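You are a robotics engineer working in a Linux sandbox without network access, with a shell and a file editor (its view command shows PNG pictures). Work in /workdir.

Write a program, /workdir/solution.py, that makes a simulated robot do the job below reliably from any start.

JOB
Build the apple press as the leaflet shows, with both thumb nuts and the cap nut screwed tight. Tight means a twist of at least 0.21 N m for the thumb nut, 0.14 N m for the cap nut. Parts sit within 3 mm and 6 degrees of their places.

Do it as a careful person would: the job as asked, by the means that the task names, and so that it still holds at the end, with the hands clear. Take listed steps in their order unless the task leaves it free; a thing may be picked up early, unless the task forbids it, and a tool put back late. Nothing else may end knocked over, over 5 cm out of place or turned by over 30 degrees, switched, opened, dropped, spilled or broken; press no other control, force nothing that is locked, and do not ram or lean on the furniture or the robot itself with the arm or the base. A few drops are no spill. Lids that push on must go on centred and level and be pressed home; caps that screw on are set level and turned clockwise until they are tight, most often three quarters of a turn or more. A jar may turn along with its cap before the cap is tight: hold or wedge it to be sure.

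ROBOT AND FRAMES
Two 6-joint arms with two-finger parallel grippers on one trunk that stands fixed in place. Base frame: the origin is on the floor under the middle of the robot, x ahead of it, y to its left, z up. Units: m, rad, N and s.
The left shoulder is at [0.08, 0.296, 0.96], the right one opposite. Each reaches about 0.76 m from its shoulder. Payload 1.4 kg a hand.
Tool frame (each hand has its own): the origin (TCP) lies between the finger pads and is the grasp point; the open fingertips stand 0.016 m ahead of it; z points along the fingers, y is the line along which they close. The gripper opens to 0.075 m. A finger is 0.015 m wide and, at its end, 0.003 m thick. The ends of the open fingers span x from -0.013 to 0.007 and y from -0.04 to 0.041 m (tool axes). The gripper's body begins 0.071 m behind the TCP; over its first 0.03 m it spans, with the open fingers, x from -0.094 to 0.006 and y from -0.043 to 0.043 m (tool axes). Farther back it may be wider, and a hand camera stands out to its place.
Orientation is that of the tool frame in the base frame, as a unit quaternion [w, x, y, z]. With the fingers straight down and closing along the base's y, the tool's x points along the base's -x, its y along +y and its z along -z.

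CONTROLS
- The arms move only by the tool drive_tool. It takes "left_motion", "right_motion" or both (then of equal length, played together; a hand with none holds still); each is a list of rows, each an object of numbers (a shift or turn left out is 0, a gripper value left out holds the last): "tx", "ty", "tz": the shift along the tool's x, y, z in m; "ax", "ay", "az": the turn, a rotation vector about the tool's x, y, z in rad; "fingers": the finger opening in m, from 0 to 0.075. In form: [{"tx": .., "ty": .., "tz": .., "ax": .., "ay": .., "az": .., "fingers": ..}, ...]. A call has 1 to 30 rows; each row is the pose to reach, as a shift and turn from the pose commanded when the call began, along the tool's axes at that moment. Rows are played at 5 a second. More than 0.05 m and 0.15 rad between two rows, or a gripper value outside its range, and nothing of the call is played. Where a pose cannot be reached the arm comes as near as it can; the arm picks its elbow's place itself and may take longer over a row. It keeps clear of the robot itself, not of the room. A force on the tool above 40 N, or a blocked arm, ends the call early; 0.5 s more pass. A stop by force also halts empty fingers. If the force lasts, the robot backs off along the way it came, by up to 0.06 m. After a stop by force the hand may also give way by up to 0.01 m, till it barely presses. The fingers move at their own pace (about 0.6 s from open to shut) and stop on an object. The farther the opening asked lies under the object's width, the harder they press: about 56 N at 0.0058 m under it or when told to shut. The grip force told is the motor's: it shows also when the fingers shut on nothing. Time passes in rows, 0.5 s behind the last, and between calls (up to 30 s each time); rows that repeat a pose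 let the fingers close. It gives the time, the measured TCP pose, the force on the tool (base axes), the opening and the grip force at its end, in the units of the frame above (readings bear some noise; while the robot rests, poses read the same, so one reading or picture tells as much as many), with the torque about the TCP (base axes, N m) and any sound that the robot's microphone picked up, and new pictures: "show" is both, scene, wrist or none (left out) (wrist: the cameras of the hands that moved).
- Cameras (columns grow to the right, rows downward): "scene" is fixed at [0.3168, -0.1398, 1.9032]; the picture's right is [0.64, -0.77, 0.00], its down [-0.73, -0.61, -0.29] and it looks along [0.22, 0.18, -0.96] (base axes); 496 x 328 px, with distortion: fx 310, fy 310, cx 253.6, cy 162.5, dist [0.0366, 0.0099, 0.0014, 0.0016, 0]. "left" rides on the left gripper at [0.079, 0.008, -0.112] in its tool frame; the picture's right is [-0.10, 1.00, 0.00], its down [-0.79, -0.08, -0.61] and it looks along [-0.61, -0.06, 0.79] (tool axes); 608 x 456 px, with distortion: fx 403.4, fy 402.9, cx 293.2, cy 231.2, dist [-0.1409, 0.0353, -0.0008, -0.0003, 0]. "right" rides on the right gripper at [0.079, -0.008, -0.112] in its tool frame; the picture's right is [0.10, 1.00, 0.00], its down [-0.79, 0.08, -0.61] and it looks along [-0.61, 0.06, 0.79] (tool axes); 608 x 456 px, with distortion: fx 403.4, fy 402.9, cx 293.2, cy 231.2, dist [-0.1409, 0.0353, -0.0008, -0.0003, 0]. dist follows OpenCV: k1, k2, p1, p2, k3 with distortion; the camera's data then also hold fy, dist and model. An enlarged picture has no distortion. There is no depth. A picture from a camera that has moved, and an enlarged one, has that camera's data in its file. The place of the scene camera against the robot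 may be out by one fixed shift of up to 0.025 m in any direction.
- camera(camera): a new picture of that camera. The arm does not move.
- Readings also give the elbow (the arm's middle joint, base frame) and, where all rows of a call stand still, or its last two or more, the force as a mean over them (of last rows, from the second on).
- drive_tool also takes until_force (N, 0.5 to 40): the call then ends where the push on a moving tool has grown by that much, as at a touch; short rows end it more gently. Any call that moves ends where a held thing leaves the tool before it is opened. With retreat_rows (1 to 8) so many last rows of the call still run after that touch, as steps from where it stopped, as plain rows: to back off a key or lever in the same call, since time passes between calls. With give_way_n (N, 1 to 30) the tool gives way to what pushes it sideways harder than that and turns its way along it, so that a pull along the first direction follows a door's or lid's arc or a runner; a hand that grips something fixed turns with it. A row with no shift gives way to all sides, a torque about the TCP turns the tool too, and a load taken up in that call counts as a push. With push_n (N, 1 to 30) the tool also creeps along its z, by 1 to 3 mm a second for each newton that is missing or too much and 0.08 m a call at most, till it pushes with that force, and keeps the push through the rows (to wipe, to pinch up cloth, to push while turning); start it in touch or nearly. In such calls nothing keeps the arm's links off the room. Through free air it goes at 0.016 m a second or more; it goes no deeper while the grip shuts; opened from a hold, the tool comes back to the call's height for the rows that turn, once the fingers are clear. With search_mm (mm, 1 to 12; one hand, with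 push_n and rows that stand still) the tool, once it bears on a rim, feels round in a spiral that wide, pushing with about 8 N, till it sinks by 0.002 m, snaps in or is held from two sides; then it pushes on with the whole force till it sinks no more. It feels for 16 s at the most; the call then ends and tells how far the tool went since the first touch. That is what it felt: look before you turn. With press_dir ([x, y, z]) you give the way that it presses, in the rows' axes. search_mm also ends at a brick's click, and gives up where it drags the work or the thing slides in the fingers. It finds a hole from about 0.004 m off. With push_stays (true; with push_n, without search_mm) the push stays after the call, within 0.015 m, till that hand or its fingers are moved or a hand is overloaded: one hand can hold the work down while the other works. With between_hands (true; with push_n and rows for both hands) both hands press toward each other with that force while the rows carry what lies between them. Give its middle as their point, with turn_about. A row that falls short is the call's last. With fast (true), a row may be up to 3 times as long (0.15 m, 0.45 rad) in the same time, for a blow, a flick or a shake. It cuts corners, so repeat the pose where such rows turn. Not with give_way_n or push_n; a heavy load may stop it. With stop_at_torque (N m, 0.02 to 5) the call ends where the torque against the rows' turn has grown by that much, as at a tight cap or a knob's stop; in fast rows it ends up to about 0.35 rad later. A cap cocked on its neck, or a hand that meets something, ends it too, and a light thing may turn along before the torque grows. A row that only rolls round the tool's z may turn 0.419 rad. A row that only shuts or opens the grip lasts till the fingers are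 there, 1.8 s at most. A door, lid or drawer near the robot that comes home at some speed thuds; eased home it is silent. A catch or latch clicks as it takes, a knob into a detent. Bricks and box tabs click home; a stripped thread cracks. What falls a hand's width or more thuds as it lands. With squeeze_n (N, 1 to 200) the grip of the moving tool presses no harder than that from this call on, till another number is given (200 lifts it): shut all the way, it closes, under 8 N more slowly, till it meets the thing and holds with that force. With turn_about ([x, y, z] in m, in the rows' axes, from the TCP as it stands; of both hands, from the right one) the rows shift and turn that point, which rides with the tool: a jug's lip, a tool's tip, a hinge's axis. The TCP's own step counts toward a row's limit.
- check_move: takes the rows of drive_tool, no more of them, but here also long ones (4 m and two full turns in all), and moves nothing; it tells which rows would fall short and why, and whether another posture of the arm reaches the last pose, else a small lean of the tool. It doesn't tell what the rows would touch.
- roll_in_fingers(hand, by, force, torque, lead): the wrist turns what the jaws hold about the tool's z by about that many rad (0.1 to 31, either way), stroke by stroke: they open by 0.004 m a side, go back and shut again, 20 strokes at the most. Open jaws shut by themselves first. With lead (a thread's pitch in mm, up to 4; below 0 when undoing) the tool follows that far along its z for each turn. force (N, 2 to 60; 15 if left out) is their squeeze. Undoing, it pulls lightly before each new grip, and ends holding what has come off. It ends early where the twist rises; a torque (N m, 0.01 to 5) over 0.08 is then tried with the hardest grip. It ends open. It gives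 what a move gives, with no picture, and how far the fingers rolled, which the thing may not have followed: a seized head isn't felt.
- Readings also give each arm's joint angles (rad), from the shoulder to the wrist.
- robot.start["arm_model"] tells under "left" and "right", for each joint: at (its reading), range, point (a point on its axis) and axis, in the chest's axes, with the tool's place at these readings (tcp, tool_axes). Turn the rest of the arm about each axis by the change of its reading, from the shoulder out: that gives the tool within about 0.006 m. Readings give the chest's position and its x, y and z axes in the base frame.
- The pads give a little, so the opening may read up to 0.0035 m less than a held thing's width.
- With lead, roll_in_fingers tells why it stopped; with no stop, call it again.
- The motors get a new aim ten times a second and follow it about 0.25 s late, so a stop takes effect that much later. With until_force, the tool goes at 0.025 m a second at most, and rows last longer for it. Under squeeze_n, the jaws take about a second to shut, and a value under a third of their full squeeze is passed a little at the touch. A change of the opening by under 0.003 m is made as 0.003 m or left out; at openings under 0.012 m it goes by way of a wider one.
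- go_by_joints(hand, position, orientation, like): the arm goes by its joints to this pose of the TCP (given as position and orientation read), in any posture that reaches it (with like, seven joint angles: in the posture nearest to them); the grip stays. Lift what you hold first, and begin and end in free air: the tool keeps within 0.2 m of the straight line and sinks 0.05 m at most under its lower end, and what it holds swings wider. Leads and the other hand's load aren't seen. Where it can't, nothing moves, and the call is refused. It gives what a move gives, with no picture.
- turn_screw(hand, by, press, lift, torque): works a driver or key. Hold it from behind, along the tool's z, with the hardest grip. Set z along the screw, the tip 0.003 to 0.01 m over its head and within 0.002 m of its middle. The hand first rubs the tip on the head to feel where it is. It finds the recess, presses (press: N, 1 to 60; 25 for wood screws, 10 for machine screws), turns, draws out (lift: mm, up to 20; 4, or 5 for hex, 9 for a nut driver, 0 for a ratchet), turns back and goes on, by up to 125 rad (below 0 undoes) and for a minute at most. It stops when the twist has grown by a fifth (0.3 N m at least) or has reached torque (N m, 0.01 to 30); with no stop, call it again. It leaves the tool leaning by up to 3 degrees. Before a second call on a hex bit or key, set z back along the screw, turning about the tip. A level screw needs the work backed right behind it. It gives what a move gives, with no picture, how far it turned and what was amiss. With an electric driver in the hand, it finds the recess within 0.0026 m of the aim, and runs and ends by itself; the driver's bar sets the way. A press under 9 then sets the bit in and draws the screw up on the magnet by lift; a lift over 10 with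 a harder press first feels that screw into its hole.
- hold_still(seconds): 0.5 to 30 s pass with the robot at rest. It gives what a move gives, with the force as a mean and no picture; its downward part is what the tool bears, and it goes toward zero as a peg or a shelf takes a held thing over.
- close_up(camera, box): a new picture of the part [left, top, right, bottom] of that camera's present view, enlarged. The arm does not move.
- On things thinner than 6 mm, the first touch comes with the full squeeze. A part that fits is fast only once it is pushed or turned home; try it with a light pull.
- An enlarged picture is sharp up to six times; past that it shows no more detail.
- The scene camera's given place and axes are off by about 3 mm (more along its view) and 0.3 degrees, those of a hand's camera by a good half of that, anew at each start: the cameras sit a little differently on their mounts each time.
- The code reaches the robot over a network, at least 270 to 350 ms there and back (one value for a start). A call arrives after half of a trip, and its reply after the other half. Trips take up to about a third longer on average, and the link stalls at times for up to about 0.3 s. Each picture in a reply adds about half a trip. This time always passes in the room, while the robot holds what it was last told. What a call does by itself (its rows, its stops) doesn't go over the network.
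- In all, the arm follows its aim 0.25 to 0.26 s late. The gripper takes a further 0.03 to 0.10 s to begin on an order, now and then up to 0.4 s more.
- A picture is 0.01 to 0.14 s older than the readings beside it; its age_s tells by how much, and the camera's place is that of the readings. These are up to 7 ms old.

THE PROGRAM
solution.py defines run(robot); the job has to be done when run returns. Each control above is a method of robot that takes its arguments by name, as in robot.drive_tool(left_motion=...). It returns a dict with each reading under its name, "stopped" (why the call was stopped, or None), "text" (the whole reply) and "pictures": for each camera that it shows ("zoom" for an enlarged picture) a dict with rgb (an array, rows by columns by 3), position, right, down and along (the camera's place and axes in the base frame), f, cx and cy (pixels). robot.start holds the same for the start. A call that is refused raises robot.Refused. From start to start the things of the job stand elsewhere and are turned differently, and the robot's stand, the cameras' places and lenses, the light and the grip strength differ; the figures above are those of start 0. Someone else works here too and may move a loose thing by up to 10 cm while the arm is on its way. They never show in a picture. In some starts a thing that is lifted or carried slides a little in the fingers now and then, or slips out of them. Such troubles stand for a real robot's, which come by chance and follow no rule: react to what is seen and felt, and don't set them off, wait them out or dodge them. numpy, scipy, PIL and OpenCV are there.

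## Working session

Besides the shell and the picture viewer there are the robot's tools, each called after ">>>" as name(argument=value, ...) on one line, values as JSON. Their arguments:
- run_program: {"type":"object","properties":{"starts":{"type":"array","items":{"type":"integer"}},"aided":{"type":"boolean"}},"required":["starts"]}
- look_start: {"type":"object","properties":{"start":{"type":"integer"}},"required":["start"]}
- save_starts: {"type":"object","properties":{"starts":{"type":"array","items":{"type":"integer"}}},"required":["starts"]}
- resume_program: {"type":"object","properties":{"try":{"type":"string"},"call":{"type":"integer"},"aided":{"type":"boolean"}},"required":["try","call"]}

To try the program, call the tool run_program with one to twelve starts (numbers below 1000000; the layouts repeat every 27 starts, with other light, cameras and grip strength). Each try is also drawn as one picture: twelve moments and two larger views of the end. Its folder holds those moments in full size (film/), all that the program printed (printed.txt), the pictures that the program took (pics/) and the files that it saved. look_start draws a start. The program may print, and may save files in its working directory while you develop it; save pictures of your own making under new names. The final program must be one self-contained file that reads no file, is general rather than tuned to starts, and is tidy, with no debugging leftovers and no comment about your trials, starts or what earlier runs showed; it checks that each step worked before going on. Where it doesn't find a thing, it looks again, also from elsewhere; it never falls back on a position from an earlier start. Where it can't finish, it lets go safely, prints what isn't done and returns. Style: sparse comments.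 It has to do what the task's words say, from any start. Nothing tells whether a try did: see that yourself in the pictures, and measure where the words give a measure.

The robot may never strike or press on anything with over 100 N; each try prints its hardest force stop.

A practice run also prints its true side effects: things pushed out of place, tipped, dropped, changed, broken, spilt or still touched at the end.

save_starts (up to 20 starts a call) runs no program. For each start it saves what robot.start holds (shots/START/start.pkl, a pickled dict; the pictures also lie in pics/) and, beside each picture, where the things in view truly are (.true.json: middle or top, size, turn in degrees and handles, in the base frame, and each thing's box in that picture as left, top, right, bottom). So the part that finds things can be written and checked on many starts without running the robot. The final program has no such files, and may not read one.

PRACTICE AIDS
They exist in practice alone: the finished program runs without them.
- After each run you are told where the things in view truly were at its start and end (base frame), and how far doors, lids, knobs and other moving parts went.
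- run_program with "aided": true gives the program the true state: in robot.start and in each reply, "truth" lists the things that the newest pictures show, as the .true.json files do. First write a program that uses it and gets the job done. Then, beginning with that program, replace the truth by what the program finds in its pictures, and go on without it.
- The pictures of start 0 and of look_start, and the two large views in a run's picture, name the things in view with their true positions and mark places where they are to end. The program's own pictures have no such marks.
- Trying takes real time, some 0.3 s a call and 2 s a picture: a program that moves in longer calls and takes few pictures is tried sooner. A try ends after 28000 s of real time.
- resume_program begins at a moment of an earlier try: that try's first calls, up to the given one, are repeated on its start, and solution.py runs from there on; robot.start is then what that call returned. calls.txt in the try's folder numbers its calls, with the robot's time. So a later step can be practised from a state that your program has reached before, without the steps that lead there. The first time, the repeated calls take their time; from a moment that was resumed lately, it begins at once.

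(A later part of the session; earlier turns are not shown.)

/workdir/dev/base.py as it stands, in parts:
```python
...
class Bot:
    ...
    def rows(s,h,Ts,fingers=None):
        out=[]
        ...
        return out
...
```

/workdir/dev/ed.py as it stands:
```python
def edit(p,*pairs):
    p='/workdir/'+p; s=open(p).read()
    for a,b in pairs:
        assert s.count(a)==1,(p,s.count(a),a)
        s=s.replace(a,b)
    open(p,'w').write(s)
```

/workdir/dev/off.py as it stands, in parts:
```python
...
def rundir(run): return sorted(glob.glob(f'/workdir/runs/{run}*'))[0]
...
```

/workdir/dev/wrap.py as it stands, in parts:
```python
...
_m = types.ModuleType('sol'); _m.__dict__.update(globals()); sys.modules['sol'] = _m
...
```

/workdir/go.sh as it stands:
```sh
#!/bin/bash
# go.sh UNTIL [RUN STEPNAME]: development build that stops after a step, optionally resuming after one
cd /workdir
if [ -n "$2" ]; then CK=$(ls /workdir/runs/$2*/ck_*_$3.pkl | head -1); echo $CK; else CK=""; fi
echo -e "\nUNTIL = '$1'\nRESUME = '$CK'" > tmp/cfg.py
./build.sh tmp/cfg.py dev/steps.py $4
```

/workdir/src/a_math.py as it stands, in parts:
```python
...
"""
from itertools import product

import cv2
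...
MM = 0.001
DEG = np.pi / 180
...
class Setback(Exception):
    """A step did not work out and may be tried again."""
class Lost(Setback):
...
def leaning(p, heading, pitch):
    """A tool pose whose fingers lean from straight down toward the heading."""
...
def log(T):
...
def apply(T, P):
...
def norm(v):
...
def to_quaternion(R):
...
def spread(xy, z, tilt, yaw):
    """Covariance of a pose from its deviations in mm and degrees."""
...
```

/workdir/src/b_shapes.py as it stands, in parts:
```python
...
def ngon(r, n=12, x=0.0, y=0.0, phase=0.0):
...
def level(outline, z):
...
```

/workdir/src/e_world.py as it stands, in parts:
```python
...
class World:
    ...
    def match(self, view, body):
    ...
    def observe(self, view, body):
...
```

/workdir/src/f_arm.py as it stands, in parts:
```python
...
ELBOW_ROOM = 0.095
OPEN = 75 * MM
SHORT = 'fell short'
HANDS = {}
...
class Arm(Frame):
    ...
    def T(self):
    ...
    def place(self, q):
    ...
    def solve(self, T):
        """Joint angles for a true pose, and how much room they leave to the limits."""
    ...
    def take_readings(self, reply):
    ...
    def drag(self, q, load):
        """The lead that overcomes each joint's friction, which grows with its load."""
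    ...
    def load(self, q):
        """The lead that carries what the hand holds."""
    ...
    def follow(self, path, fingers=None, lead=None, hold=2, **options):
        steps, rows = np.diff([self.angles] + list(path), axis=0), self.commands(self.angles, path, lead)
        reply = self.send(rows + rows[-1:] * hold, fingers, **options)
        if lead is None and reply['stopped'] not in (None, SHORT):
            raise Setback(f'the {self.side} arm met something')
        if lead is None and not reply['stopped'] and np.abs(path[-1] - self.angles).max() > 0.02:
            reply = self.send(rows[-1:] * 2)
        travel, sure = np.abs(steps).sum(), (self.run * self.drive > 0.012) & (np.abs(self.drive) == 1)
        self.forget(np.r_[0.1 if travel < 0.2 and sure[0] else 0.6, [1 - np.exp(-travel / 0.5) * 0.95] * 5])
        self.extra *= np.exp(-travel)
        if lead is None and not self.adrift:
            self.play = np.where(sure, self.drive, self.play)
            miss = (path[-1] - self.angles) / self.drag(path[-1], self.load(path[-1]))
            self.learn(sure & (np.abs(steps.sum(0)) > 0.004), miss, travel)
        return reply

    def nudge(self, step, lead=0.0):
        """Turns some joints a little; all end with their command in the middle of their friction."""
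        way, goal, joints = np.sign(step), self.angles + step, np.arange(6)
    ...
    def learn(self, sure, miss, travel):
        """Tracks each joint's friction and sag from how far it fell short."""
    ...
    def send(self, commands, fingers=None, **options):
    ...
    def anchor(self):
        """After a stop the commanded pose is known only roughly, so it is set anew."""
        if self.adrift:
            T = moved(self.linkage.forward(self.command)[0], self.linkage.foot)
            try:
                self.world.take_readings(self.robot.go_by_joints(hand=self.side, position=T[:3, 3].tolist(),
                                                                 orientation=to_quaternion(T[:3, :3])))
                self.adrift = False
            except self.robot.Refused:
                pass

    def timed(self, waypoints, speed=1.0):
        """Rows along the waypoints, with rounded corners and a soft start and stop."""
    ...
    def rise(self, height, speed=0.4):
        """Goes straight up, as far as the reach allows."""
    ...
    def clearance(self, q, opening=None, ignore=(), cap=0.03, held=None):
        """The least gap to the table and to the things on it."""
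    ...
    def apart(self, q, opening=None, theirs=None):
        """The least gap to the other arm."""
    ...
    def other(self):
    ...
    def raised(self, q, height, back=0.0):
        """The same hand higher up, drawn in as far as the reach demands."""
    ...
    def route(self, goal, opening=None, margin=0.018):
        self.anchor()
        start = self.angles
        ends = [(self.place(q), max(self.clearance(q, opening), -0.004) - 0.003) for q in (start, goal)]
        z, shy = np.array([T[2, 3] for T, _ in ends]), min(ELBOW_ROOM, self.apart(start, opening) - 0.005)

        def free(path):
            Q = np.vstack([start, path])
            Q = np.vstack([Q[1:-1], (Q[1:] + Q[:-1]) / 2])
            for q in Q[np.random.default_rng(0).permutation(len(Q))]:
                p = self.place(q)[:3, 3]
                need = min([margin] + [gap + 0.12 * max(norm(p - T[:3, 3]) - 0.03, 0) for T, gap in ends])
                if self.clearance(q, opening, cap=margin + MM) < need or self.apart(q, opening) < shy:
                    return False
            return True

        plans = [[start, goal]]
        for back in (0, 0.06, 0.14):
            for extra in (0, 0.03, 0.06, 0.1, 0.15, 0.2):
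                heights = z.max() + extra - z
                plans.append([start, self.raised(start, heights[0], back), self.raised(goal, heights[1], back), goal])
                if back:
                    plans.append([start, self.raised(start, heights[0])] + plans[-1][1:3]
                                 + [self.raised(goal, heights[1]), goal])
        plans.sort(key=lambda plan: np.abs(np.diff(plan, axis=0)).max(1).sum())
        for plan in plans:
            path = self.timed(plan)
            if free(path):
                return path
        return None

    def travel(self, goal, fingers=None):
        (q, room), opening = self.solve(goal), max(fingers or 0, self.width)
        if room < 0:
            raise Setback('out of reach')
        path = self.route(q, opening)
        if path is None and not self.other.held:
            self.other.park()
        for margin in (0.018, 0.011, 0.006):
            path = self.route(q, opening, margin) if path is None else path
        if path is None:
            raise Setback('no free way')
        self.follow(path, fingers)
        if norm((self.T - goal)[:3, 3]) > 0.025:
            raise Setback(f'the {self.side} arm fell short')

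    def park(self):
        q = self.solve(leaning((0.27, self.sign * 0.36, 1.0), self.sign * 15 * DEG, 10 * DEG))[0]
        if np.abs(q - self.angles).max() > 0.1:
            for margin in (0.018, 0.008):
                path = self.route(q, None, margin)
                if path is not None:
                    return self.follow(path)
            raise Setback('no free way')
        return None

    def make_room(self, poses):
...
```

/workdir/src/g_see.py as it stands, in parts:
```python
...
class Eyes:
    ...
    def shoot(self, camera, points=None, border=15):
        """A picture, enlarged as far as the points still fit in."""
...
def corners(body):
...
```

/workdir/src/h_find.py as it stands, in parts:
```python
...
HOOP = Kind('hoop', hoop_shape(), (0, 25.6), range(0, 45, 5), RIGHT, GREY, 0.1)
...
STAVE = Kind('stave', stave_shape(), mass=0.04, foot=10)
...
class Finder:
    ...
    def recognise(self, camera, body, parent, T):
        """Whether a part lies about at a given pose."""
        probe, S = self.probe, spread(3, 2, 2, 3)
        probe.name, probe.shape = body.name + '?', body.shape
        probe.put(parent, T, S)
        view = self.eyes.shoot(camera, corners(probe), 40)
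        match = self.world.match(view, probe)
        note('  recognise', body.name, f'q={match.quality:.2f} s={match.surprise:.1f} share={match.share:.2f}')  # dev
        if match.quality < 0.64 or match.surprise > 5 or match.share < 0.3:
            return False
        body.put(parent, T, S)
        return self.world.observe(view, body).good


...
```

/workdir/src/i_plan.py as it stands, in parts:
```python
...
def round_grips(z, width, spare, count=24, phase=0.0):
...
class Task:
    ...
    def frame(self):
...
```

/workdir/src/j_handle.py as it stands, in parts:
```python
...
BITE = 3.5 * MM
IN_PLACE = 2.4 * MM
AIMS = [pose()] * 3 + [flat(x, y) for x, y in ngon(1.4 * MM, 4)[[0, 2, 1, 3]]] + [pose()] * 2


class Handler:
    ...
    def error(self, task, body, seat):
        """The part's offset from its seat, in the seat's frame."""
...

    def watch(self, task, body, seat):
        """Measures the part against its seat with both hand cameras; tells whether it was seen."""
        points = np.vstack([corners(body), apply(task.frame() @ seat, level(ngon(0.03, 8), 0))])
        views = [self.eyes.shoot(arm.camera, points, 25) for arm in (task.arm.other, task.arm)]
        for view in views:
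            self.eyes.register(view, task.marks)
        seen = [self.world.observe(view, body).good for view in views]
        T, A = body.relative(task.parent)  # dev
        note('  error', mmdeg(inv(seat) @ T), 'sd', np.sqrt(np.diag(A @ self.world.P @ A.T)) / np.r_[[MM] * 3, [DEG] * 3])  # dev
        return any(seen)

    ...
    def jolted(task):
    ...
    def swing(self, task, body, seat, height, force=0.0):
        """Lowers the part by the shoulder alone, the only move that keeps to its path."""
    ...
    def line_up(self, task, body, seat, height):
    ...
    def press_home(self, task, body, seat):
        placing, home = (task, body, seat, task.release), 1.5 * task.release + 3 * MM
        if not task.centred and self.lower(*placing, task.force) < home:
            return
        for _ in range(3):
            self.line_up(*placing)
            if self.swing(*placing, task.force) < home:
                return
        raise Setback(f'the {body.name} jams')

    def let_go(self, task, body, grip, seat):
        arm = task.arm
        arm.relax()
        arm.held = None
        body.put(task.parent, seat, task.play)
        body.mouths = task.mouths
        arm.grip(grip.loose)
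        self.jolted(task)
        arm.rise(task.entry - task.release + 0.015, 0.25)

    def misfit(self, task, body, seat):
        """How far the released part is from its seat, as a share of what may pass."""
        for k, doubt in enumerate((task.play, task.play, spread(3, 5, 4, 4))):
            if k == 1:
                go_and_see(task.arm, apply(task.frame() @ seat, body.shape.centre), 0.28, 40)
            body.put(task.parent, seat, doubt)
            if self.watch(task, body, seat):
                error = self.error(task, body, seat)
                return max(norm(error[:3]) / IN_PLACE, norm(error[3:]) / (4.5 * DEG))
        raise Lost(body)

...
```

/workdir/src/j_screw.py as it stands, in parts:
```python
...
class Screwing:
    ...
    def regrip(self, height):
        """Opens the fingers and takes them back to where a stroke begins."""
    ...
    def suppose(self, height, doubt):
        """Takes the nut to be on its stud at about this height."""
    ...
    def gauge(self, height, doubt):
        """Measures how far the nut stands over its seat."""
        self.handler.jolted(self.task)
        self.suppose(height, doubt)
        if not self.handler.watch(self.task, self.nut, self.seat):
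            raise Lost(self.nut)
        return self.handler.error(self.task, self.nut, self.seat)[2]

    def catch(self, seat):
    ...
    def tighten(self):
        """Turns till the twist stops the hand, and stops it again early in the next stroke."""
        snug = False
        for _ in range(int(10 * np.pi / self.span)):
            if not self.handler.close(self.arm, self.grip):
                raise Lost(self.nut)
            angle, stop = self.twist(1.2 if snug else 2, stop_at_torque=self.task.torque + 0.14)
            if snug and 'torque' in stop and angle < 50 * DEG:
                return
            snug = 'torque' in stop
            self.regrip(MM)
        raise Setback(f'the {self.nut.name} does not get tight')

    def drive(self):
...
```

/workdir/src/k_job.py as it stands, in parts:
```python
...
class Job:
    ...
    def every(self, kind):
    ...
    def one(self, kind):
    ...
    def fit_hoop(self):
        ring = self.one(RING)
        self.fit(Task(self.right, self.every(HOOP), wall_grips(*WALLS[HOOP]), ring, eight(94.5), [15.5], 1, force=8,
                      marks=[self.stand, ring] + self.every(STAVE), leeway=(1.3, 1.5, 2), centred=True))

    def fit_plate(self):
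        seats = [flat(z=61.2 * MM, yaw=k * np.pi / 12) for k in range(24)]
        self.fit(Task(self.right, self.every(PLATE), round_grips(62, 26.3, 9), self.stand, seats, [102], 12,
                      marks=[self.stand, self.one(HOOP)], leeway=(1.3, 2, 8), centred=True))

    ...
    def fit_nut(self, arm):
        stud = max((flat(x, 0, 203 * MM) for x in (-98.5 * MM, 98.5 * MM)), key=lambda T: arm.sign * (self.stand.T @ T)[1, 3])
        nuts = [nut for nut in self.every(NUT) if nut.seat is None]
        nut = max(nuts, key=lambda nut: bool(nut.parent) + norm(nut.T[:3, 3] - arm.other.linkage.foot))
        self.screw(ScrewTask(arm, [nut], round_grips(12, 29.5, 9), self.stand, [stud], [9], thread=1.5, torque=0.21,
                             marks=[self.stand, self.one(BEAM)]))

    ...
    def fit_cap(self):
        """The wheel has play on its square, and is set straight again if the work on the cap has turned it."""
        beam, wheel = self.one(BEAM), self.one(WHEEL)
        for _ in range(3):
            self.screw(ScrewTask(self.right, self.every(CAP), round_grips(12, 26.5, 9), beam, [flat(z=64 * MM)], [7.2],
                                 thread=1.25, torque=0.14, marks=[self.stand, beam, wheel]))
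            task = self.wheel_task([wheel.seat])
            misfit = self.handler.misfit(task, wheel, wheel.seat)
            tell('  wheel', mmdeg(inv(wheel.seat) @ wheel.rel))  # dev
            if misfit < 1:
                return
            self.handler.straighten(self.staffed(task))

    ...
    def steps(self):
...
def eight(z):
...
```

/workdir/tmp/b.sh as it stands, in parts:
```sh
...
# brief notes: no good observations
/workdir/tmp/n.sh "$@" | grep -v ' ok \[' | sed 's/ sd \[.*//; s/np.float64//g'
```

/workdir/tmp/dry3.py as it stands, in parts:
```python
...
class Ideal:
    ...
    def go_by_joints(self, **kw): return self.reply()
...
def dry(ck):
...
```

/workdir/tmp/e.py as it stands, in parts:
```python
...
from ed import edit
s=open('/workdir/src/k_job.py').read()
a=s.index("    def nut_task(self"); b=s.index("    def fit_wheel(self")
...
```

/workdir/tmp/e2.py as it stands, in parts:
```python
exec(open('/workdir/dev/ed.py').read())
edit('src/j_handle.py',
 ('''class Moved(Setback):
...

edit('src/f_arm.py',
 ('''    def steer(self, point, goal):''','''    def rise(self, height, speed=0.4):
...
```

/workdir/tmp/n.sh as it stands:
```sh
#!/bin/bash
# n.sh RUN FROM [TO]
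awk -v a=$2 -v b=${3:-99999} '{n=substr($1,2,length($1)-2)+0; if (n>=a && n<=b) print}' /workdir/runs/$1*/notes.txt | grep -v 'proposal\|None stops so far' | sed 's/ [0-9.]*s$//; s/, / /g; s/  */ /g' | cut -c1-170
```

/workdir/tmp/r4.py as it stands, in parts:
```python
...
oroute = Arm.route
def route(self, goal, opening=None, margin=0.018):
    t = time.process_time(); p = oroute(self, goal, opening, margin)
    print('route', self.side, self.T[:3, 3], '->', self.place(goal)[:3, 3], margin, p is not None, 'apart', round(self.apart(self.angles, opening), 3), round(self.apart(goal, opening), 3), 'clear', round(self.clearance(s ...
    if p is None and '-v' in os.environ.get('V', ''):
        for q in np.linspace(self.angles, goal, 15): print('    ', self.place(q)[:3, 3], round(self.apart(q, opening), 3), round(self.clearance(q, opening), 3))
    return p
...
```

```bash
cd /workdir && awk '/STEP nut2/{f=1} /STEP wheel/{f=0} f' runs/037_start35/notes.txt | grep -E 'twist|closed|height|spin|screw|reach miss' | sed 's/np.float64//g' | cut -c1-150 | tail -22; awk '/STEP nut1/{f=1} /STEP nut2/{f=0} f' runs/037_start22/notes.txt | grep -E 'twist|closed|height|spin|screw|reach miss|stopped' | sed 's/np.float64//g' | cut -c1-150 | tail -36; cat tmp/c1.py
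```

```text
[517] 1136s   spin 5.2 [ 4.4 -4.4  2.4] real 16
[518] 1142s   spin 4.7 [ 3.1 -3.8  1.8] real 15
[519] 1148s   spin 4.2 [ 2.9 -3.6  3.2] real 16
[520] 1154s   spin 3.6 [ 3.4 -3.9  2. ] real 16
[521] 1160s   spin 3.1 [ 2.8 -3.3  1.4] real 15
[522] 1166s   spin 2.5 [ 3.1 -3.6  2.5] real 15
[523] 1172s   spin 2.0 [ 3.7 -4.1  2.7] real 16
[524] 1178s   spin 1.5 [ 2.5 -3.1  1.7] real 17
[525] 1184s   spin 0.9 [ 2.5 -3.1  2.4] real 21
[527] 1184s   height 1.01
[528] 1188s closed 28.5 of 29.5 50.0
[529] 1194s   twist 130 129 None [0.14, -0.05, 0.11]
[533] 1201s closed 28.2 of 29.5 50.7
[534] 1206s   twist 130 129 None [0.14, 0.25, 0.08]
[537] 1212s closed 28.5 of 29.5 50.2
[538] 1217s   twist 130 110 stopped in row 12 (left hand): the torque grew by the amount asked; the commanded pose is now the measured one [-0.02, -0.
[542] 1224s closed 28.8 of 29.5 50.1
[543] 1229s   twist 130 85 stopped in row 15 (left hand): the torque grew by the amount asked; the commanded pose is now the measured one [0.05, 0.0, 
[547] 1236s closed 28.8 of 29.5 50.3
[548] 1241s   twist 130 54 stopped in row 12 (left hand): the torque grew by the amount asked; the commanded pose is now the measured one [0.09, -0.12
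[552] 1247s closed 28.8 of 29.5 50.5
[553] 1250s   twist 130 27 stopped in row 8 (left hand): the torque grew by the amount asked; the commanded pose is now the measured one [0.09, -0.02,
[391] 834s screw right thumb nut pitch 32 79.84802281959429 -30.151977180405705
[394] 846s reach miss [0.7 0.4 1.9] [-0.1, -0.3, -0.1]
[395] 848s closed 28.8 of 29.5 54.8
[407] 878s   twist 110 109 None [0.13, 0.15, 0.1]
[411] 885s screw right thumb nut pitch 48 89.84802281959429 -40.15197718040571
[415] 900s reach miss [ 0.8 -0.3  6.4] [0.4, -0.0, -0.4]
[416] 902s reach miss [ 1.1 -0.4  2.2] [0.7, -0.1, -0.7]
[418] 902s   height 7.84
[419] 910s   spin 7.8 [6.6 0.7 1.6] real 15
[420] 916s   spin 7.3 [6.9 0.7 2.7] real 15
[421] 922s   spin 6.8 [7.7 0.9 1.9] real 14
[422] 927s   spin 6.2 [6.7 0.9 0.3] real 13
[423] 933s   spin 5.7 [8.2 1.4 2.8] real 13
[424] 939s   spin 5.1 [7.8 1.6 3. ] real 15
[425] 944s   spin 4.6 [6.7 1.3 1.7] real 15
[426] 950s   spin 4.1 [8.  1.9 2.8] real 15
[427] 956s   spin 3.5 [ 2.9  0.3 -1.4] real 17
[428] 962s   spin 3.0 [8.2 1.4 3.2] real 17
[429] 968s   spin 2.4 [ 5.9  0.1 -1.7] real 16
[430] 974s   spin 1.9 [7.  0.9 0.9] real 16
[431] 980s   spin 1.3 [ 2.9  0.  -0.5] real 18
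[432] 986s   spin 0.8 [7.8 1.9 1.9] real 18
[434] 986s   height 2.54
[435] 994s   spin 2.5 [11.5  3.5 12.9] real 21
[436] 999s   spin 2.0 [10.7  3.3 11.6] real 20
[437] 1005s   spin 1.5 [18.7  2.3 14. ] real 17
[438] 1008s   drive_tool: stopped in row 6 (right hand): the held thing left the tool; the commanded pose is now the measured one stopped in row 6 (ri
[438] 1008s   spin 0.9 [-12.6   1.5   7.3] real 10
[444] 1015s   height 0.35
[445] 1019s closed 28.8 of 29.5 55.0
[446] 1021s   drive_tool: stopped in row 5 (right hand): the torque grew by the amount asked; the commanded pose is now the measured one stopped in ro
[446] 1021s   twist 130 25 stopped in row 5 (right hand): the torque grew by the amount asked; the commanded pose is now the measured one [0.12, 0.13,
[450] 1028s closed 28.8 of 29.5 54.9
[451] 1030s   drive_tool: stopped in row 4 (right hand): the torque grew by the amount asked; the commanded pose is now the measured one stopped in ro
[451] 1030s   twist 130 6 stopped in row 4 (right hand): the torque grew by the amount asked; the commanded pose is now the measured one [-0.09, -0.18
# c1.py RUN calls : details of the moves in these calls
import sys; A=sys.argv[1:]; sys.argv=sys.argv[:1]
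exec(open('/workdir/dev/off.py').read())
L,M=pickle.load(open(rundir(A[0])+'/log.pkl','rb'))
base=0 if 'arm_model' in L[0][2] and L[0][2].get('time_s',1)<.5 else int(open(rundir(A[0])+'/notes.txt').read().split(']')[0][1:])
for n in map(int,A[1].split(',')):
    name,k,r,t=L[n-base]; print('---',n,name,{a:b for a,b in k.items() if 'motion' not in a})
    for s in ('left','right'):
        if s+'_motion' in k:
            if len(A)>2:
                for row in k[s+'_motion']: print('   ',np.array([v for v in row.values()]))
            print(s,len(k[s+'_motion']),'rows; pos',r[s+'_position'],'q',r[s+'_joint angles'],'F',r[s+'_contact_force'],'w',r[s+'_grip_width'])
    print(r.get('stopped'), [l for l in r['text'].split('\n') if 'hand' in l or 'sound' in l or 'heard' in l][:3])
    for m in M:
        if m['n']==n: print('  q0',m['q0'],'\n  goal',m['path'][-1],'\n  got',m['ang'], 'dp',m['dp']*1000)
```

```bash
cd /workdir && python tmp/tr.py 037_start22 410 455 thumb,stand; tmp/n.sh 037_start22 432 434; tmp/n.sh 037_start22 438 444
```

```text
410 drive_ [(stand 480 6 846 -84 0) (b nut 534 -169 748 -108 0) (b nut 503 -90 960 -134 0)]
419 drive_ [(stand 480 6 846 -84 0) (b nut 534 -169 748 -108 0) (b nut 503 -90 959 112 0)]
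420 drive_ [(stand 480 6 846 -84 0) (b nut 534 -169 748 -108 0) (b nut 503 -90 959 -2 0)]
421 drive_ [(stand 480 6 846 -84 0) (b nut 534 -169 748 -108 0) (b nut 503 -90 958 -116 0)]
422 drive_ [(stand 480 6 846 -84 0) (b nut 534 -169 748 -108 0) (b nut 503 -90 958 127 0)]
423 drive_ [(stand 480 6 846 -84 0) (b nut 534 -169 748 -108 0) (b nut 503 -90 957 8 0)]
424 drive_ [(stand 480 6 846 -84 0) (b nut 534 -169 748 -108 0) (b nut 503 -90 957 -109 0)]
425 drive_ [(stand 480 6 846 -84 0) (b nut 534 -169 748 -108 0) (b nut 503 -90 956 129 0)]
426 drive_ [(stand 480 6 846 -84 0) (b nut 534 -169 748 -108 0) (b nut 503 -90 956 11 0)]
427 drive_ [(stand 480 6 846 -84 0) (b nut 534 -169 748 -108 0) (b nut 503 -90 955 -105 0)]
428 drive_ [(stand 480 6 846 -84 0) (b nut 534 -169 748 -108 0) (b nut 503 -90 955 139 0)]
429 drive_ [(stand 480 6 846 -84 0) (b nut 534 -169 748 -108 0) (b nut 503 -90 954 21 0)]
430 drive_ [(stand 480 6 846 -84 0) (b nut 534 -169 748 -108 0) (b nut 503 -90 954 -96 0)]
431 drive_ [(stand 480 6 846 -84 0) (b nut 534 -169 748 -108 0) (b nut 503 -90 953 150 0)]
432 drive_ [(stand 480 6 846 -84 0) (b nut 534 -169 748 -108 0) (b nut 503 -90 953 33 0)]
435 drive_ [(stand 480 6 846 -84 0) (b nut 534 -169 748 -108 0) (b nut 503 -90 952 -85 0)]
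436 drive_ [(stand 480 6 846 -84 0) (b nut 534 -169 748 -108 0) (b nut 503 -90 952 149 0)]
437 drive_ [(stand 480 6 846 -84 0) (b nut 534 -169 748 -108 0) (b nut 503 -90 951 69 0)]
[432] 986s spin 0.8 [7.8 1.9 1.9] real 18
[434] 986s see right f1106 beam: n=165 q=0.40 s=4.0 BAD [0.6 0.8 2.7 0.5 -0.4 -0.3]
[434] 986s see right f1106 beam: n=179 q=0.58 s=4.9 ok [-0.2 6.0 2.4 0.7 -0.7 0.5]
[434] 986s see right f1106 thumb nut: n=251 q=0.71 s=2.9 ok [1.7 -0.8 2.2 0.8 -0.6 0.5]
[434] 986s error [0.0 0.1 2.5 0.4 -0.1 84.2] sd [0.29 0.297 0.393 0.266 0.218 0.01 ]
[434] 986s height 2.54
[438] 1008s drive_tool: stopped in row 6 (right hand): the held thing left the tool; the commanded pose is now the measured one stopped in row 6 (right hand): the held th
[438] 1008s spin 0.9 [-12.6 1.5 7.3] real 10
[444] 1015s see right f1100 beam: n=212 q=0.61 s=7.1 BAD [-0.5 -4.8 -0.3 0.1 0.7 -0.5]
[444] 1015s see right f1100 beam: n=219 q=0.54 s=3.7 BAD [2.1 -4.7 0.3 0.4 0.6 -0.6]
[444] 1015s see right f1100 thumb nut: n=211 q=0.75 s=1.8 ok [-5.9 -2.4 -0.8 0.1 -0.2 -1.5]
[444] 1015s error [0.0 -0.0 0.4 0.2 0.0 83.1] sd [0.299 0.299 0.779 0.267 0.222 0.01 ]
[444] 1015s height 0.35
```

```bash
cd /workdir/tmp/w1 && python - <<'EOF'
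import sys; sys.argv=sys.argv[:1]
exec(open('/workdir/dev/off.py').read())
L,M=pickle.load(open(rundir('037_start22')+'/log.pkl','rb'))
for n in range(411,452):
    name,k,r,t=L[n]
    if 'right_position' in r and name not in('camera','close_up'):
        print(n,name,len(k.get('right_motion',[])),np.array(r['right_position']),np.array(r['right_joint angles']),r['right_contact_force'],r['right_grip_width'],[l for l in r['text'].split('\n') if 'hand' in l and 'truth' not in l][:1], np.array(r['left_position']))
    else: print(n,name,k.get('camera'))
EOF
```

```text
411 drive_tool 9 [ 0.501 -0.084  1.001] [0.559 0.74  0.    0.756 1.326 2.089 0.991] [-11.5, -8.3, -6.1] 0.0378 [] [0.302 0.07  1.097]
412 drive_tool 0 [ 0.501 -0.084  1.001] [0.559 0.74  0.    0.754 1.328 2.089 0.991] [-10.5, -7.5, -6.8] 0.0378 [] [0.268 0.365 1.002]
413 drive_tool 27 [ 0.502 -0.094  1.005] [ 0.262  0.681  0.     0.902  1.269  0.808 -1.203] [11.2, 2.5, 4.8] 0.0479 [] [0.268 0.365 1.001]
414 close_up right
415 drive_tool 10 [ 0.503 -0.094  0.974] [ 0.262  0.653  0.     1.07   1.124  0.819 -1.203] [10.4, 1.4, 3.6] 0.0479 [] [0.267 0.365 1.001]
416 drive_tool 5 [ 0.504 -0.094  0.969] [ 0.262  0.648  0.     1.096  1.098  0.817 -1.203] [12.0, 2.1, 3.3] 0.0479 [] [0.267 0.365 1.001]
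417 close_up left
418 close_up right
419 drive_tool 22 [ 0.509 -0.09   0.969] [ 0.267  0.651  0.     1.098  1.059  0.815 -1.164] [-11.1, -0.1, -3.4] 0.0572 [] [0.267 0.365 1.   ]
420 drive_tool 22 [ 0.509 -0.09   0.97 ] [ 0.265  0.653  0.     1.093  1.063  0.815 -1.164] [-11.3, -0.6, -3.8] 0.0576 [] [0.267 0.365 1.   ]
421 drive_tool 22 [ 0.51  -0.09   0.968] [ 0.264  0.663  0.     1.082  1.07   0.815 -1.162] [-12.5, -1.0, -3.6] 0.0576 [] [0.266 0.365 1.   ]
422 drive_tool 22 [ 0.509 -0.091  0.967] [ 0.264  0.656  0.     1.1    1.058  0.813 -1.164] [-11.3, -0.6, -4.0] 0.0572 [] [0.266 0.365 1.   ]
423 drive_tool 22 [ 0.51  -0.088  0.97 ] [ 0.269  0.653  0.     1.096  1.052  0.813 -1.162] [-10.9, -0.4, -2.8] 0.058 [] [0.266 0.365 1.   ]
424 drive_tool 22 [ 0.51  -0.09   0.969] [ 0.265  0.654  0.     1.096  1.054  0.812 -1.159] [-11.1, -0.7, -3.2] 0.058 [] [0.266 0.365 0.999]
425 drive_tool 22 [ 0.509 -0.09   0.966] [ 0.265  0.658  0.     1.103  1.052  0.812 -1.162] [-10.3, -0.6, -4.2] 0.0572 [] [0.266 0.365 0.999]
426 drive_tool 22 [ 0.511 -0.089  0.967] [ 0.265  0.66   0.     1.096  1.051  0.81  -1.162] [-11.4, 0.1, -3.1] 0.058 [] [0.265 0.365 0.999]
427 drive_tool 22 [ 0.506 -0.092  0.962] [ 0.264  0.66   0.     1.108  1.07   0.813 -1.178] [-12.5, -0.9, -4.2] 0.058 [] [0.265 0.365 0.999]
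428 drive_tool 22 [ 0.51  -0.089  0.966] [ 0.267  0.66   0.     1.098  1.049  0.813 -1.162] [-11.7, -0.6, -4.1] 0.0572 [] [0.265 0.365 0.999]
429 drive_tool 22 [ 0.508 -0.091  0.961] [ 0.265  0.654  0.     1.121  1.042  0.819 -1.161] [-11.9, -0.6, -3.6] 0.058 [] [0.265 0.365 0.999]
430 drive_tool 22 [ 0.509 -0.09   0.963] [ 0.265  0.658  0.     1.11   1.045  0.815 -1.162] [-11.5, -0.5, -3.6] 0.058 [] [0.265 0.365 0.998]
431 drive_tool 22 [ 0.505 -0.09   0.96 ] [ 0.267  0.661  0.     1.112  1.068  0.812 -1.185] [-11.0, -0.4, -3.2] 0.0576 [] [0.265 0.365 0.998]
432 drive_tool 22 [ 0.51  -0.089  0.964] [ 0.265  0.654  0.     1.117  1.033  0.81  -1.164] [-11.8, -0.2, -2.6] 0.0572 [] [0.265 0.365 0.998]
433 close_up left
434 close_up right
435 drive_tool 22 [ 0.522 -0.089  0.976] [ 0.257  0.679  0.     1.038  1.056  0.799 -1.168] [-12.2, -1.8, -0.8] 0.0576 [] [0.265 0.365 0.998]
436 drive_tool 22 [ 0.52  -0.086  0.975] [ 0.264  0.679  0.     1.044  1.056  0.801 -1.162] [-11.1, -0.8, -2.4] 0.0576 [] [0.265 0.365 0.998]
437 drive_tool 22 [ 0.53  -0.091  0.976] [ 0.255  0.679  0.     1.042  1.025  0.815 -1.173] [-9.5, -0.3, -2.5] 0.0572 [] [0.265 0.365 0.998]
438 drive_tool 22 [ 0.498 -0.089  0.976] [ 0.475  0.276  0.     1.703  0.342  1.642 -0.003] [-1.1, 0.7, 1.0] 0.0 ['stopped in row 6 (right hand): the held thing left the tool; the commanded pose is now the measured one'] [0.265 0.365 0.998]
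439 drive_tool 1 [ 0.499 -0.09   0.981] [ 0.464  0.267  0.     1.698  0.344  1.609 -0.042] [-2.3, -2.3, 0.1] 0.0576 [] [0.265 0.365 0.998]
440 go_by_joints 0 [ 0.499 -0.09   0.981] [ 0.464  0.267  0.     1.698  0.344  1.62  -0.021] [1.0, -0.9, 0.7] 0.0576 [] [0.265 0.365 0.998]
441 drive_tool 8 [ 0.513 -0.089  0.966] [ 0.262  0.688  0.     1.054  1.087  0.801 -1.19 ] [-6.9, 0.3, -1.3] 0.0576 [] [0.265 0.365 0.998]
442 drive_tool 2 [ 0.511 -0.09   0.964] [ 0.262  0.689  0.     1.052  1.101  0.801 -1.203] [-11.0, 1.0, -3.2] 0.0576 [] [0.265 0.365 0.998]
443 close_up left
444 close_up right
445 drive_tool 1 [ 0.504 -0.091  0.963] [ 0.262  0.691  0.     1.051  1.134  0.792 -1.201] [-14.6, -1.3, 0.0] 0.0288 [] [0.265 0.365 0.998]
446 drive_tool 14 [ 0.504 -0.087  0.966] [ 0.318  0.398  0.     1.555  0.513  1.031 -0.634] [-9.3, -2.4, -0.4] 0.0284 ['stopped in row 5 (right hand): the torque grew by the amount asked; the commanded pose is now the measured one'] [0.265 0.365 0.998]
447 drive_tool 1 [ 0.503 -0.087  0.966] [ 0.318  0.403  0.     1.546  0.529  1.021 -0.656] [0.1, 0.5, 0.3] 0.0572 [] [0.265 0.365 0.998]
448 go_by_joints 0 [ 0.503 -0.087  0.966] [ 0.318  0.403  0.     1.546  0.529  1.021 -0.653] [3.5, 0.3, 1.5] 0.0572 [] [0.265 0.365 0.998]
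449 drive_tool 6 [ 0.504 -0.095  0.958] [ 0.258  0.665  0.     1.114  1.08   0.812 -1.203] [-12.7, 0.3, -3.3] 0.0572 [] [0.265 0.365 0.998]
450 drive_tool 1 [ 0.503 -0.095  0.958] [ 0.258  0.665  0.     1.112  1.089  0.81  -1.208] [-6.5, 0.1, -0.1] 0.0288 [] [0.265 0.365 0.998]
451 drive_tool 20 [ 0.503 -0.093  0.959] [ 0.274  0.583  0.     1.25   0.925  0.859 -1.065] [-9.8, -1.0, -1.8] 0.0292 ['stopped in row 4 (right hand): the torque grew by the amount asked; the commanded pose is now the measured one'] [0.265 0.365 0.998]
```

```bash
cd /workdir && cat > tmp/e1.py <<'EOF'
exec(open('/workdir/dev/ed.py').read())
edit('src/f_arm.py',
("""        reply = self.send(rows + rows[-1:] * hold, fingers, **options)
        if lead is None and reply['stopped'] not in (None, SHORT):
            raise Setback(f'the {self.side} arm met something')
        if lead is None and not reply['stopped'] and np.abs(path[-1] - self.angles).max() > 0.02:
            reply = self.send(rows[-1:] * 2)
""", """        # A call that ends with the command far ahead of the hand is taken for a blocked one.
        slack = norm((self.place(rows[-1]) - self.place(path[-1]))[:3, 3]) > 0.06
        rest = [path[-1] + self.load(path[-1]) + self.drag(path[-1], self.load(path[-1])) * self.bias] * slack
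        reply = self.send(rows + rows[-1:] * (hold + 2 * slack) + rest, fingers, **options)
        if lead is None and reply['stopped'] not in (None, SHORT):
            raise Setback(f'the {self.side} arm met something')
        if lead is None and not (reply['stopped'] or slack) and np.abs(path[-1] - self.angles).max() > 0.02:
            reply = self.send(rows[-1:] * 2)
"""),
("""            self.learn(sure & (np.abs(steps.sum(0)) > 0.004), miss, travel)
        return reply
""", """            self.learn(sure & (np.abs(steps.sum(0)) > 0.004), miss, travel)
        if slack:
            self.drive, self.run = np.zeros(6), np.zeros(6)
        return reply
"""),
("def route(self, goal, opening=None, margin=0.018):", "def route(self, goal, opening=None, margin=0.018, detours=0):"),
("""        z, shy = np.array([T[2, 3] for T, _ in ends]), min(ELBOW_ROOM, self.apart(start, opening) - 0.005)
""", """        z, chance = np.array([T[2, 3] for T, _ in ends]), np.random.default_rng(0)
        shy = min([ELBOW_ROOM] + [self.apart(q, opening) - 0.005 for q in (start, goal)[:1 + bool(detours)]])
"""),
("for q in Q[np.random.default_rng(0).permutation(len(Q))]:", "for q in chance.permutation(Q):"),
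("""        plans.sort(key=lambda plan: np.abs(np.diff(plan, axis=0)).max(1).sum())
""", """        for _ in range(detours):
            shares, moves = np.r_[0, np.sort(chance.random(2)), 1], 0.2 * chance.random((4, 2)) ** [[2], [1], [1], [2]]
            plans.append([start, *(self.raised(start + t * (goal - start), *move) for t, move in zip(shares, moves)), goal])
        plans.sort(key=lambda plan: np.abs(np.diff(plan, axis=0)).max(1).sum())
"""),
("""    def travel(self, goal, fingers=None):
""", """    def travel(self, goal, fingers=None, alone=False):
"""),
("""        if path is None and not self.other.held:
            self.other.park()
        for margin in (0.018, 0.011, 0.006):
            path = self.route(q, opening, margin) if path is None else path
        if path is None:
""", """        for place in () if alone or self.other.held else PARKS:
            if path is None:
                with suppress(Setback):
                    self.other.park(place, alone=True)
                path = self.route(q, opening)
        for margin, detours in ((0.014, 50), (0.006, 150)):
            path = self.route(q, opening, margin, detours) if path is None else path
        if path is None:
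"""),
("""    def park(self):
        q = self.solve(leaning((0.27, self.sign * 0.36, 1.0), self.sign * 15 * DEG, 10 * DEG))[0]
        if np.abs(q - self.angles).max() > 0.1:
            for margin in (0.018, 0.008):
                path = self.route(q, None, margin)
                if path is not None:
                    return self.follow(path)
            raise Setback('no free way')
        return None
""", """    def park(self, place=PARKS[0], alone=False):
        goal = leaning(np.array(place) * [1, self.sign, 1], self.sign * 15 * DEG, 10 * DEG)
        if np.abs(self.solve(goal)[0] - self.angles).max() > 0.1:
            self.travel(goal, alone=alone)
"""),
("OPEN = 75 * MM\n", "PARKS = [(0.27, 0.36, 1.0), (0.22, 0.46, 1.03)]\nOPEN = 75 * MM\n"),
("""            try:
                self.world.take_readings(self.robot.go_by_joints(hand=self.side, position=T[:3, 3].tolist(),
                                                                 orientation=to_quaternion(T[:3, :3])))
                self.adrift = False
            except self.robot.Refused:
                pass
""", """            with suppress(self.robot.Refused):
                self.world.take_readings(self.robot.go_by_joints(hand=self.side, position=T[:3, 3].tolist(),
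                                                                 orientation=to_quaternion(T[:3, :3])))
                self.adrift = False
"""))
edit('src/a_math.py', ("from itertools import product\n", "from contextlib import suppress\nfrom itertools import product\n"))
edit('src/j_handle.py',
("""        for _ in range(3):
            self.line_up(*placing)
            if self.swing(*placing, task.force) < home:
""", """        for more in (0, 3, 6):
            self.line_up(*placing)
            if self.swing(*placing, task.force + more) < home:
"""),
("arm.rise(task.entry - task.release + 0.015, 0.25)", "arm.rise(min(task.entry - task.release + 0.015, 0.045), 0.25)"),
("return max(norm(error[:3]) / IN_PLACE, norm(error[3:]) / (4.5 * DEG))", "return max(norm(error[:3]) / (CENTRED if task.centred else IN_PLACE), norm(error[3:]) / (4.5 * DEG))"),
("IN_PLACE = 2.4 * MM\n", "IN_PLACE = 2.4 * MM\nCENTRED = 1.8 * MM\n"),
("""    def watch(self, task, body, seat):
        \"\"\"Measures the part against its seat with both hand cameras; tells whether it was seen.\"\"\"
        points = np.vstack([corners(body), apply(task.frame() @ seat, level(ngon(0.03, 8), 0))])
        views = [self.eyes.shoot(arm.camera, points, 25) for arm in (task.arm.other, task.arm)]
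        for view in views:
""", """    def views(self, task, body, seat):
        points = np.vstack([corners(body), apply(task.frame() @ seat, level(ngon(0.03, 8), 0))])
        return [self.eyes.shoot(arm.camera, points, 25) for arm in (task.arm.other, task.arm)]

    def watch(self, task, body, seat):
        \"\"\"Measures the part against its seat with both hand cameras; tells whether it was seen.\"\"\"
        views = self.views(task, body, seat)
        for view in views:
"""))
edit('src/j_screw.py',
("""        self.handler.jolted(self.task)
        self.suppose(height, doubt)
        if not self.handler.watch(self.task, self.nut, self.seat):
            raise Lost(self.nut)
        return self.handler.error(self.task, self.nut, self.seat)[2]
""", """        handler, world, placing = self.handler, self.handler.world, (self.task, self.nut, self.seat)
        handler.jolted(self.task)
        self.suppose(height, doubt)
        views = handler.views(*placing)
        if any([world.observe(view, self.nut).good for view in views]):
            for view, mark in product(views, self.task.marks):
                world.observe(view, mark)
        elif not handler.watch(*placing):
            raise Lost(self.nut)
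        return handler.error(*placing)[2]
"""),
("""            if snug and 'torque' in stop and angle < 50 * DEG:
                return
            snug = 'torque' in stop
            self.regrip(MM)
        raise Setback(f'the {self.nut.name} does not get tight')
""", """            if snug and 'torque' in stop and angle < 0.27 * self.span + 5 * DEG:
                return
            snug = 'torque' in stop
            self.regrip(0)
        if not snug:
            raise Setback(f'the {self.nut.name} does not get tight')
"""))
edit('src/k_job.py',
("""ring, eight(94.5), [15.5], 1, force=8,
                      marks=[self.stand, ring] + self.every(STAVE), leeway=(1.3, 1.5, 2), centred=True))""",
"""ring, eight(94.5), [15.5], 1, force=1.5,
                      marks=[self.stand, ring] + self.every(STAVE), leeway=(1, 1.5, 2), centred=True,
                      play=spread(1.3, 0.5, 0.4, 1)))"""),
("""round_grips(62, 26.3, 9), self.stand, seats, [102], 12,
                      marks=[self.stand, self.one(HOOP)], leeway=(1.3, 2, 8), centred=True))""",
"""round_grips(63.5, 27, 9), self.stand, seats, [102], 1, force=1,
                      marks=[self.stand, self.one(HOOP)], leeway=(0.95, 2, 8), centred=True,
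                      play=spread(1.3, 0.4, 0.2, 1)))"""),
("round_grips(12, 29.5, 9)", "round_grips(14.5, 29.5, 9)"),
("round_grips(12, 26.5, 9)", "round_grips(15, 26.5, 9)"))
edit('src/h_find.py', ("if match.quality < 0.64 or match.surprise > 5 or match.share < 0.3:", "if match.share < 0.12 or match.quality < 0.6 + 4 / max(match.count, 1) or match.surprise > 5:"))
EOF
python tmp/e1.py && ./go.sh clear && cd tmp/w1 && python ../r4.py 037_start24 nut1 2>&1 | grep -v '^\[' | tail -22; cat ../../src/d_vision.py | sed -n 70,188p
```

```text
  File "/workdir/solution.py", line 1756, in take
    self.reach(arm, body, grip)
    ~~~~~~~~~~^^^^^^^^^^^^^^^^^
  File "/workdir/solution.py", line 1732, in reach
    arm.make_room([body.T @ grip.T, moved(body.T @ grip.T, 0.08 * UP)])
    ~~~~~~~~~~~~~^^^^^^^^^^^^^^^^^^^^^^^^^^^^^^^^^^^^^^^^^^^^^^^^^^^^^^
  File "/workdir/solution.py", line 1186, in make_room
    self.other.park()
    ~~~~~~~~~~~~~~~^^
  File "/workdir/solution.py", line 1182, in park
    self.travel(goal, alone=alone)
    ~~~~~~~~~~~^^^^^^^^^^^^^^^^^^^
  File "/workdir/solution.py", line 1175, in travel
    self.follow(path, fingers)
    ~~~~~~~~~~~^^^^^^^^^^^^^^^
  File "/workdir/solution.py", line 2510, in follow
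    q0 = self.angles.copy(); r = _follow(self, path, *a, **k)
                                 ~~~~~~~^^^^^^^^^^^^^^^^^^^^^
  File "/workdir/solution.py", line 925, in follow
    rest = [path[-1] + self.load(path[-1]) + self.drag(path[-1], self.load(path[-1])) * self.bias] * slack
           ~~~~~~~~~~~~~~~~~~~~~~~~~~~~~~~~~~~~~~~~~~~~~~~~~~~~~~~~~~~~~~~~~~~~~~~~~~~~~~~~~~~~~~~~^~~~~~~
TypeError: can't multiply sequence by non-int of type 'numpy.bool'
            at = (uv + side * normals[:, ::-1] * [-1, 1])[:, None] + normals[:, None] * steps[:, None]
            at = at.astype(np.float32)
            profile += cv2.remap(self.image, at[..., 0], at[..., 1], cv2.INTER_LINEAR,
                                 borderMode=cv2.BORDER_REPLICATE) / 3
        slope = norm(profile[:, 2:] - profile[:, :-2]) / 2
        a, b, c = slope[:, :-2], slope[:, 1:-1], slope[:, 2:]
        top = (b > a) & (b >= c) & (b > 1.2)
        place = steps[2:-2] + np.where(top, 0.5 * (a - c) / np.minimum(a - 2 * b + c, -1e-6), 0)
        return place, np.where(top, b * b / (b * b + 16), 0)


class Match:
    """Fits a shape to a view, from a pose T in the camera's frame with covariance S."""

    def __init__(self, view, shape, T, S, screens):
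        self.view, self.shape, self.screens = view, shape, screens
        self.prior, self.T, self.S = T, T, S
        A = adjoint(pose(p=shape.centre))
        self.loose = 1.5 * S + A @ spread(0.6, 0.6, 0.3, 0.3) @ A.T
        self.quality, self.count, self.share, self.surprise = 0.0, 0, 0.0, 0.0
        self.information = self.pull = None

    def sample(self, spacing):
        eye = inv(self.T)[:3, 3]
        self.scale = self.view.f[0] / norm(eye - self.shape.centre)
        P, D, E = self.shape.outline(eye, spacing / self.scale)
        length = norm(np.cross(D, eye - P)) / norm(eye - P)
        even = np.diff(np.floor(np.cumsum(length)), prepend=0) > 0
        P, D, E = P[even], D[even], E[even]
        C = apply(self.T, P)
        inside = self.view.inside(self.view.pixels(C)) & (C[:, 2] > 0.02)
        keep = np.flatnonzero(inside)[::inside.sum() // 900 + 1]
        facing = keep[~self.shape.hides(P[keep], eye)]
        keep = facing[~self.screens(C[facing])]
        self.P, self.D, self.count = P[keep], D[keep], len(keep)
        self.edges = E[keep, None] == np.unique(E[keep])
        self.share = inside.mean() * len(keep) / max(len(facing), 1)
        return self.count >= 12

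    def linearise(self):
        """Pixels, their normals, and how the pixels move with the pose."""
        C, R = apply(self.T, self.P), self.T[:3, :3]
        uv = self.view.pixels(C)
        G = np.stack([self.view.pixels(C + 1e-5 * axis) - uv for axis in R.T], -1) / 1e-5
        along = np.einsum('nuc,nc->nu', G, self.D)
        normals = along[:, ::-1] * [1, -1] / (norm(along)[:, None] + 1e-9)
        return uv, normals, np.concatenate([G, np.cross(self.P[:, None], G)], -1)

    def search(self):
        """Beam search through the likely poses, from coarse edge maps to fine ones."""
        rng = np.random.default_rng(0)
        root = np.linalg.cholesky(self.loose)
        J = self.linearise()[2].reshape(-1, 6) @ root
        _, blur, axes = np.linalg.svd(J / np.sqrt(self.count), full_matrices=False)
        if blur[0] < 1.5:
            return True
        root = root @ axes.T
        shrink = int(2 ** np.clip(np.floor(np.log2(blur[0] / 3)), 0, 3))
        beam = best = np.zeros(6)
        width = np.full(6, 1.4)
        for shrink in [s for s in (8, 4, 2, 1) for _ in range(2) if s <= shrink]:
            pick = slice(None, None, self.count // 200 + 1)
            uv, normals, J = (a[pick] for a in self.linearise())
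            beam = np.atleast_2d(beam)
            trials = beam[np.arange(2500) % len(beam)] + width * (blur > 0.4) * rng.standard_normal((2500, 6))
            trials[:len(beam)] = beam
            maps = self.view.maps(shrink)
            shifts = ((trials - best) @ root.T).astype(np.float32)
            x, y = (np.clip((uv[:, k] + 0.5 + shifts @ J[:, k].T.astype(np.float32)) / shrink, 0,
                            maps.shape[2 - k] - 1).astype(int) for k in (0, 1))
            score = maps[direction_bins(normals), y, x].mean(1) - 0.002 * (trials ** 2).sum(1)
            beam = trials[np.argsort(-score)[:25]]
            best, width = beam[0], np.minimum(0.9 * shrink / np.maximum(blur, 1e-6), 0.7)
            self.T = self.prior @ exp(root @ best)
        return self.sample(5)

    def run(self):
        if not self.sample(5) or not self.search():
            return self
        # Three more unknowns take up how much the thing is wider, deeper or taller than its model.
        priors = block_diag(np.linalg.inv(self.loose), np.eye(3) / (0.2 * MM) ** 2)
        for width in (2.0, 1.4, 1.0, 0.8):
            uv, normals, J = self.linearise()
            J = np.einsum('nu,nuc->nc', normals, J)
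            J = np.c_[J, J[:, :3] * np.tanh((self.P - self.shape.centre) / (3 * MM))]
            place, strength = self.view.peaks(uv, normals, int(3 * width + 1))
            strength *= self.view.inside(uv)[:, None]
            noise = (0.3 ** 2 + (0.12 * MM * self.scale) ** 2) * max(self.count / 25, 1)
            offset, step = np.r_[log(inv(self.prior) @ self.T), 0, 0, 0], np.zeros(9)
            for _ in range(6):
                w = strength * np.exp(-0.5 * ((place - (J @ step)[:, None]) / width) ** 2)
                total = w.sum(1)
                target, weight = (w * place).sum(1) / (total + 1e-9), total / (total + 0.15)
                W = J.T * weight / noise
                step = np.linalg.solve(W @ J + priors, W @ target - priors @ offset)
            self.T = self.T @ exp(step[:6])
        self.quality = weight.mean()
        self.weigh(np.c_[J[:, :6], target - J[:, :6] @ step[:6], J[:, 6:], self.edges], weight / noise)
        return self

    def weigh(self, A, weight):
        """What the fit tells of the pose, given that sizes and whole edges may be a little off."""
        H = (A.T * weight) @ A
        slack = np.r_[[0.2 * MM] * 3, np.full(len(H) - 10, 0.2 * MM * self.scale)]
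        H = H[:7, :7] - H[:7, 7:] @ np.linalg.solve(H[7:, 7:] + np.diag(slack ** -2), H[7:, :7])
        self.information, self.pull = H[:6, :6], H[:6, 6]
        offset = log(inv(self.prior) @ self.T)
        tug = self.tug(offset, self.S)
        rest = self.S @ tug - offset
        self.surprise = np.sqrt(tug @ self.S @ tug + rest @ self.information @ rest + 1e-9)

    def tug(self, offset, S):
        return np.linalg.solve(np.eye(6) + self.information @ S, self.information @ offset + self.pull)

    @property
    def good(self):
        return self.quality > (0.55 if self.surprise < 6 else 0.64) + 4 / max(self.count, 1)
```

```bash
cd /workdir && python - <<'EOF'
exec(open('/workdir/dev/ed.py').read())
edit('src/f_arm.py',
("""        slack = norm((self.place(rows[-1]) - self.place(path[-1]))[:3, 3]) > 0.06
        rest = [path[-1] + self.load(path[-1]) + self.drag(path[-1], self.load(path[-1])) * self.bias] * slack
        reply = self.send(rows + rows[-1:] * (hold + 2 * slack) + rest, fingers, **options)
""", """        slack, load = norm((self.place(rows[-1]) - self.place(path[-1]))[:3, 3]) > 0.065, self.load(path[-1])
        rest = rows[-1:] * 2 + [path[-1] + load + self.drag(path[-1], load) * self.bias] if slack else []
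        reply = self.send(rows + rows[-1:] * hold + rest, fingers, **options)
"""),
("miss = (path[-1] - self.angles) / self.drag(path[-1], self.load(path[-1]))", "miss = (path[-1] - self.angles) / self.drag(path[-1], load)"))
EOF
sed -i 's/def route(self, goal, opening=None, margin=0.018):/def route(self, goal, opening=None, margin=0.018, detours=0):/; s/oroute(self, goal, opening, margin)/oroute(self, goal, opening, margin, detours)/' tmp/r4.py
./go.sh clear && cd tmp/w1 && python ../r4.py 037_start24 nut1 2>&1 | grep -v '^\[' | tail -12
cat > ../r5.py <<'EOF'
# random start/goal pairs: how often plain routes and detours succeed
import sys; sys.argv = sys.argv[:1]
exec(open('/workdir/tmp/dry3.py').read())
job = dry('/workdir/runs/037_start24/ck_*_nut1.pkl')
job.right.park(); rng = np.random.default_rng(1); arm = job.left; rb = _m.ROBOT.robot
def sample():
    while True:
        T = leaning((rng.uniform(.35, .65), rng.uniform(-.3, .35), rng.uniform(.76, 1.0)), rng.uniform(-2, 2), rng.uniform(.2, 1.1))
        q, room = arm.solve(T)
        if room > 0.1 and 0.004 < arm.clearance(q) < 0.025 and arm.apart(q) > 0.095: return q
res = []
for k in range(40):
    a, b = sample(), sample(); arm.q = a.copy(); arm.play *= 0; t = time.process_time()
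    r = [arm.route(b) is not None]
    for m, d in ((0.014, 50), (0.006, 150)):
        if not r[-1]: r.append(arm.route(b, None, m, d) is not None)
    if not r[0]: print(k, r, arm.place(a)[:3, 3], arm.place(b)[:3, 3], f'{time.process_time() - t:.1f}s')
EOF
python ../r5.py
```

```text
wheel [ 0.457 -0.416  0.74 ]
plate [ 0.502 -0.006  0.802]
thumb nut [ 0.483 -0.102  0.943]
thumb nut [ 0.411 -0.263  0.74 ]
rest [0.655 0.262 0.74 ]
route right [ 0.48  -0.11   0.985] -> [ 0.27 -0.36  1.  ] 0.018 True apart 0.183 0.329 clear 0.0156 0.03 other [0.29  0.068 1.097] 0.3s
route left [0.29  0.068 1.097] -> [ 0.408 -0.258  0.793] 0.018 True apart 0.326 0.121 clear 0.03 0.0247 other [ 0.27 -0.36  1.  ] 0.5s
route left [ 0.408 -0.258  0.79 ] -> [0.518 0.088 0.991] 0.018 False apart 0.123 0.313 clear 0.03 0.0215 other [ 0.27 -0.36  1.  ] 2.6s
route left [ 0.408 -0.258  0.79 ] -> [0.518 0.088 0.991] 0.018 False apart 0.123 0.313 clear 0.03 0.0215 other [ 0.27 -0.36  1.  ] 2.5s
route right [ 0.27 -0.36  1.  ] -> [ 0.22 -0.46  1.03] 0.018 True apart 0.123 0.227 clear 0.03 0.03 other [ 0.408 -0.258  0.79 ] 0.3s
route left [ 0.408 -0.258  0.79 ] -> [0.518 0.088 0.991] 0.018 True apart 0.227 0.397 clear 0.03 0.0215 other [ 0.22 -0.46  1.03] 0.7s
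route left [0.519 0.1   1.005] -> [0.518 0.088 1.004] 0.018 True apart 0.501 0.397 clear 0.0257 0.0245 other [ 0.22 -0.46  1.03] 0.5s
[1] 0s   drive_tool: None 
[2] 0s   go_by_joints: None 
21 [False, True] [ 0.481 -0.002  0.998] [0.47  0.179 0.808] 3.4s
25 [False, False, True] [0.439 0.062 0.912] [0.598 0.135 0.787] 9.4s
33 [False, True] [0.474 0.085 0.949] [0.503 0.177 0.84 ] 3.5s
```

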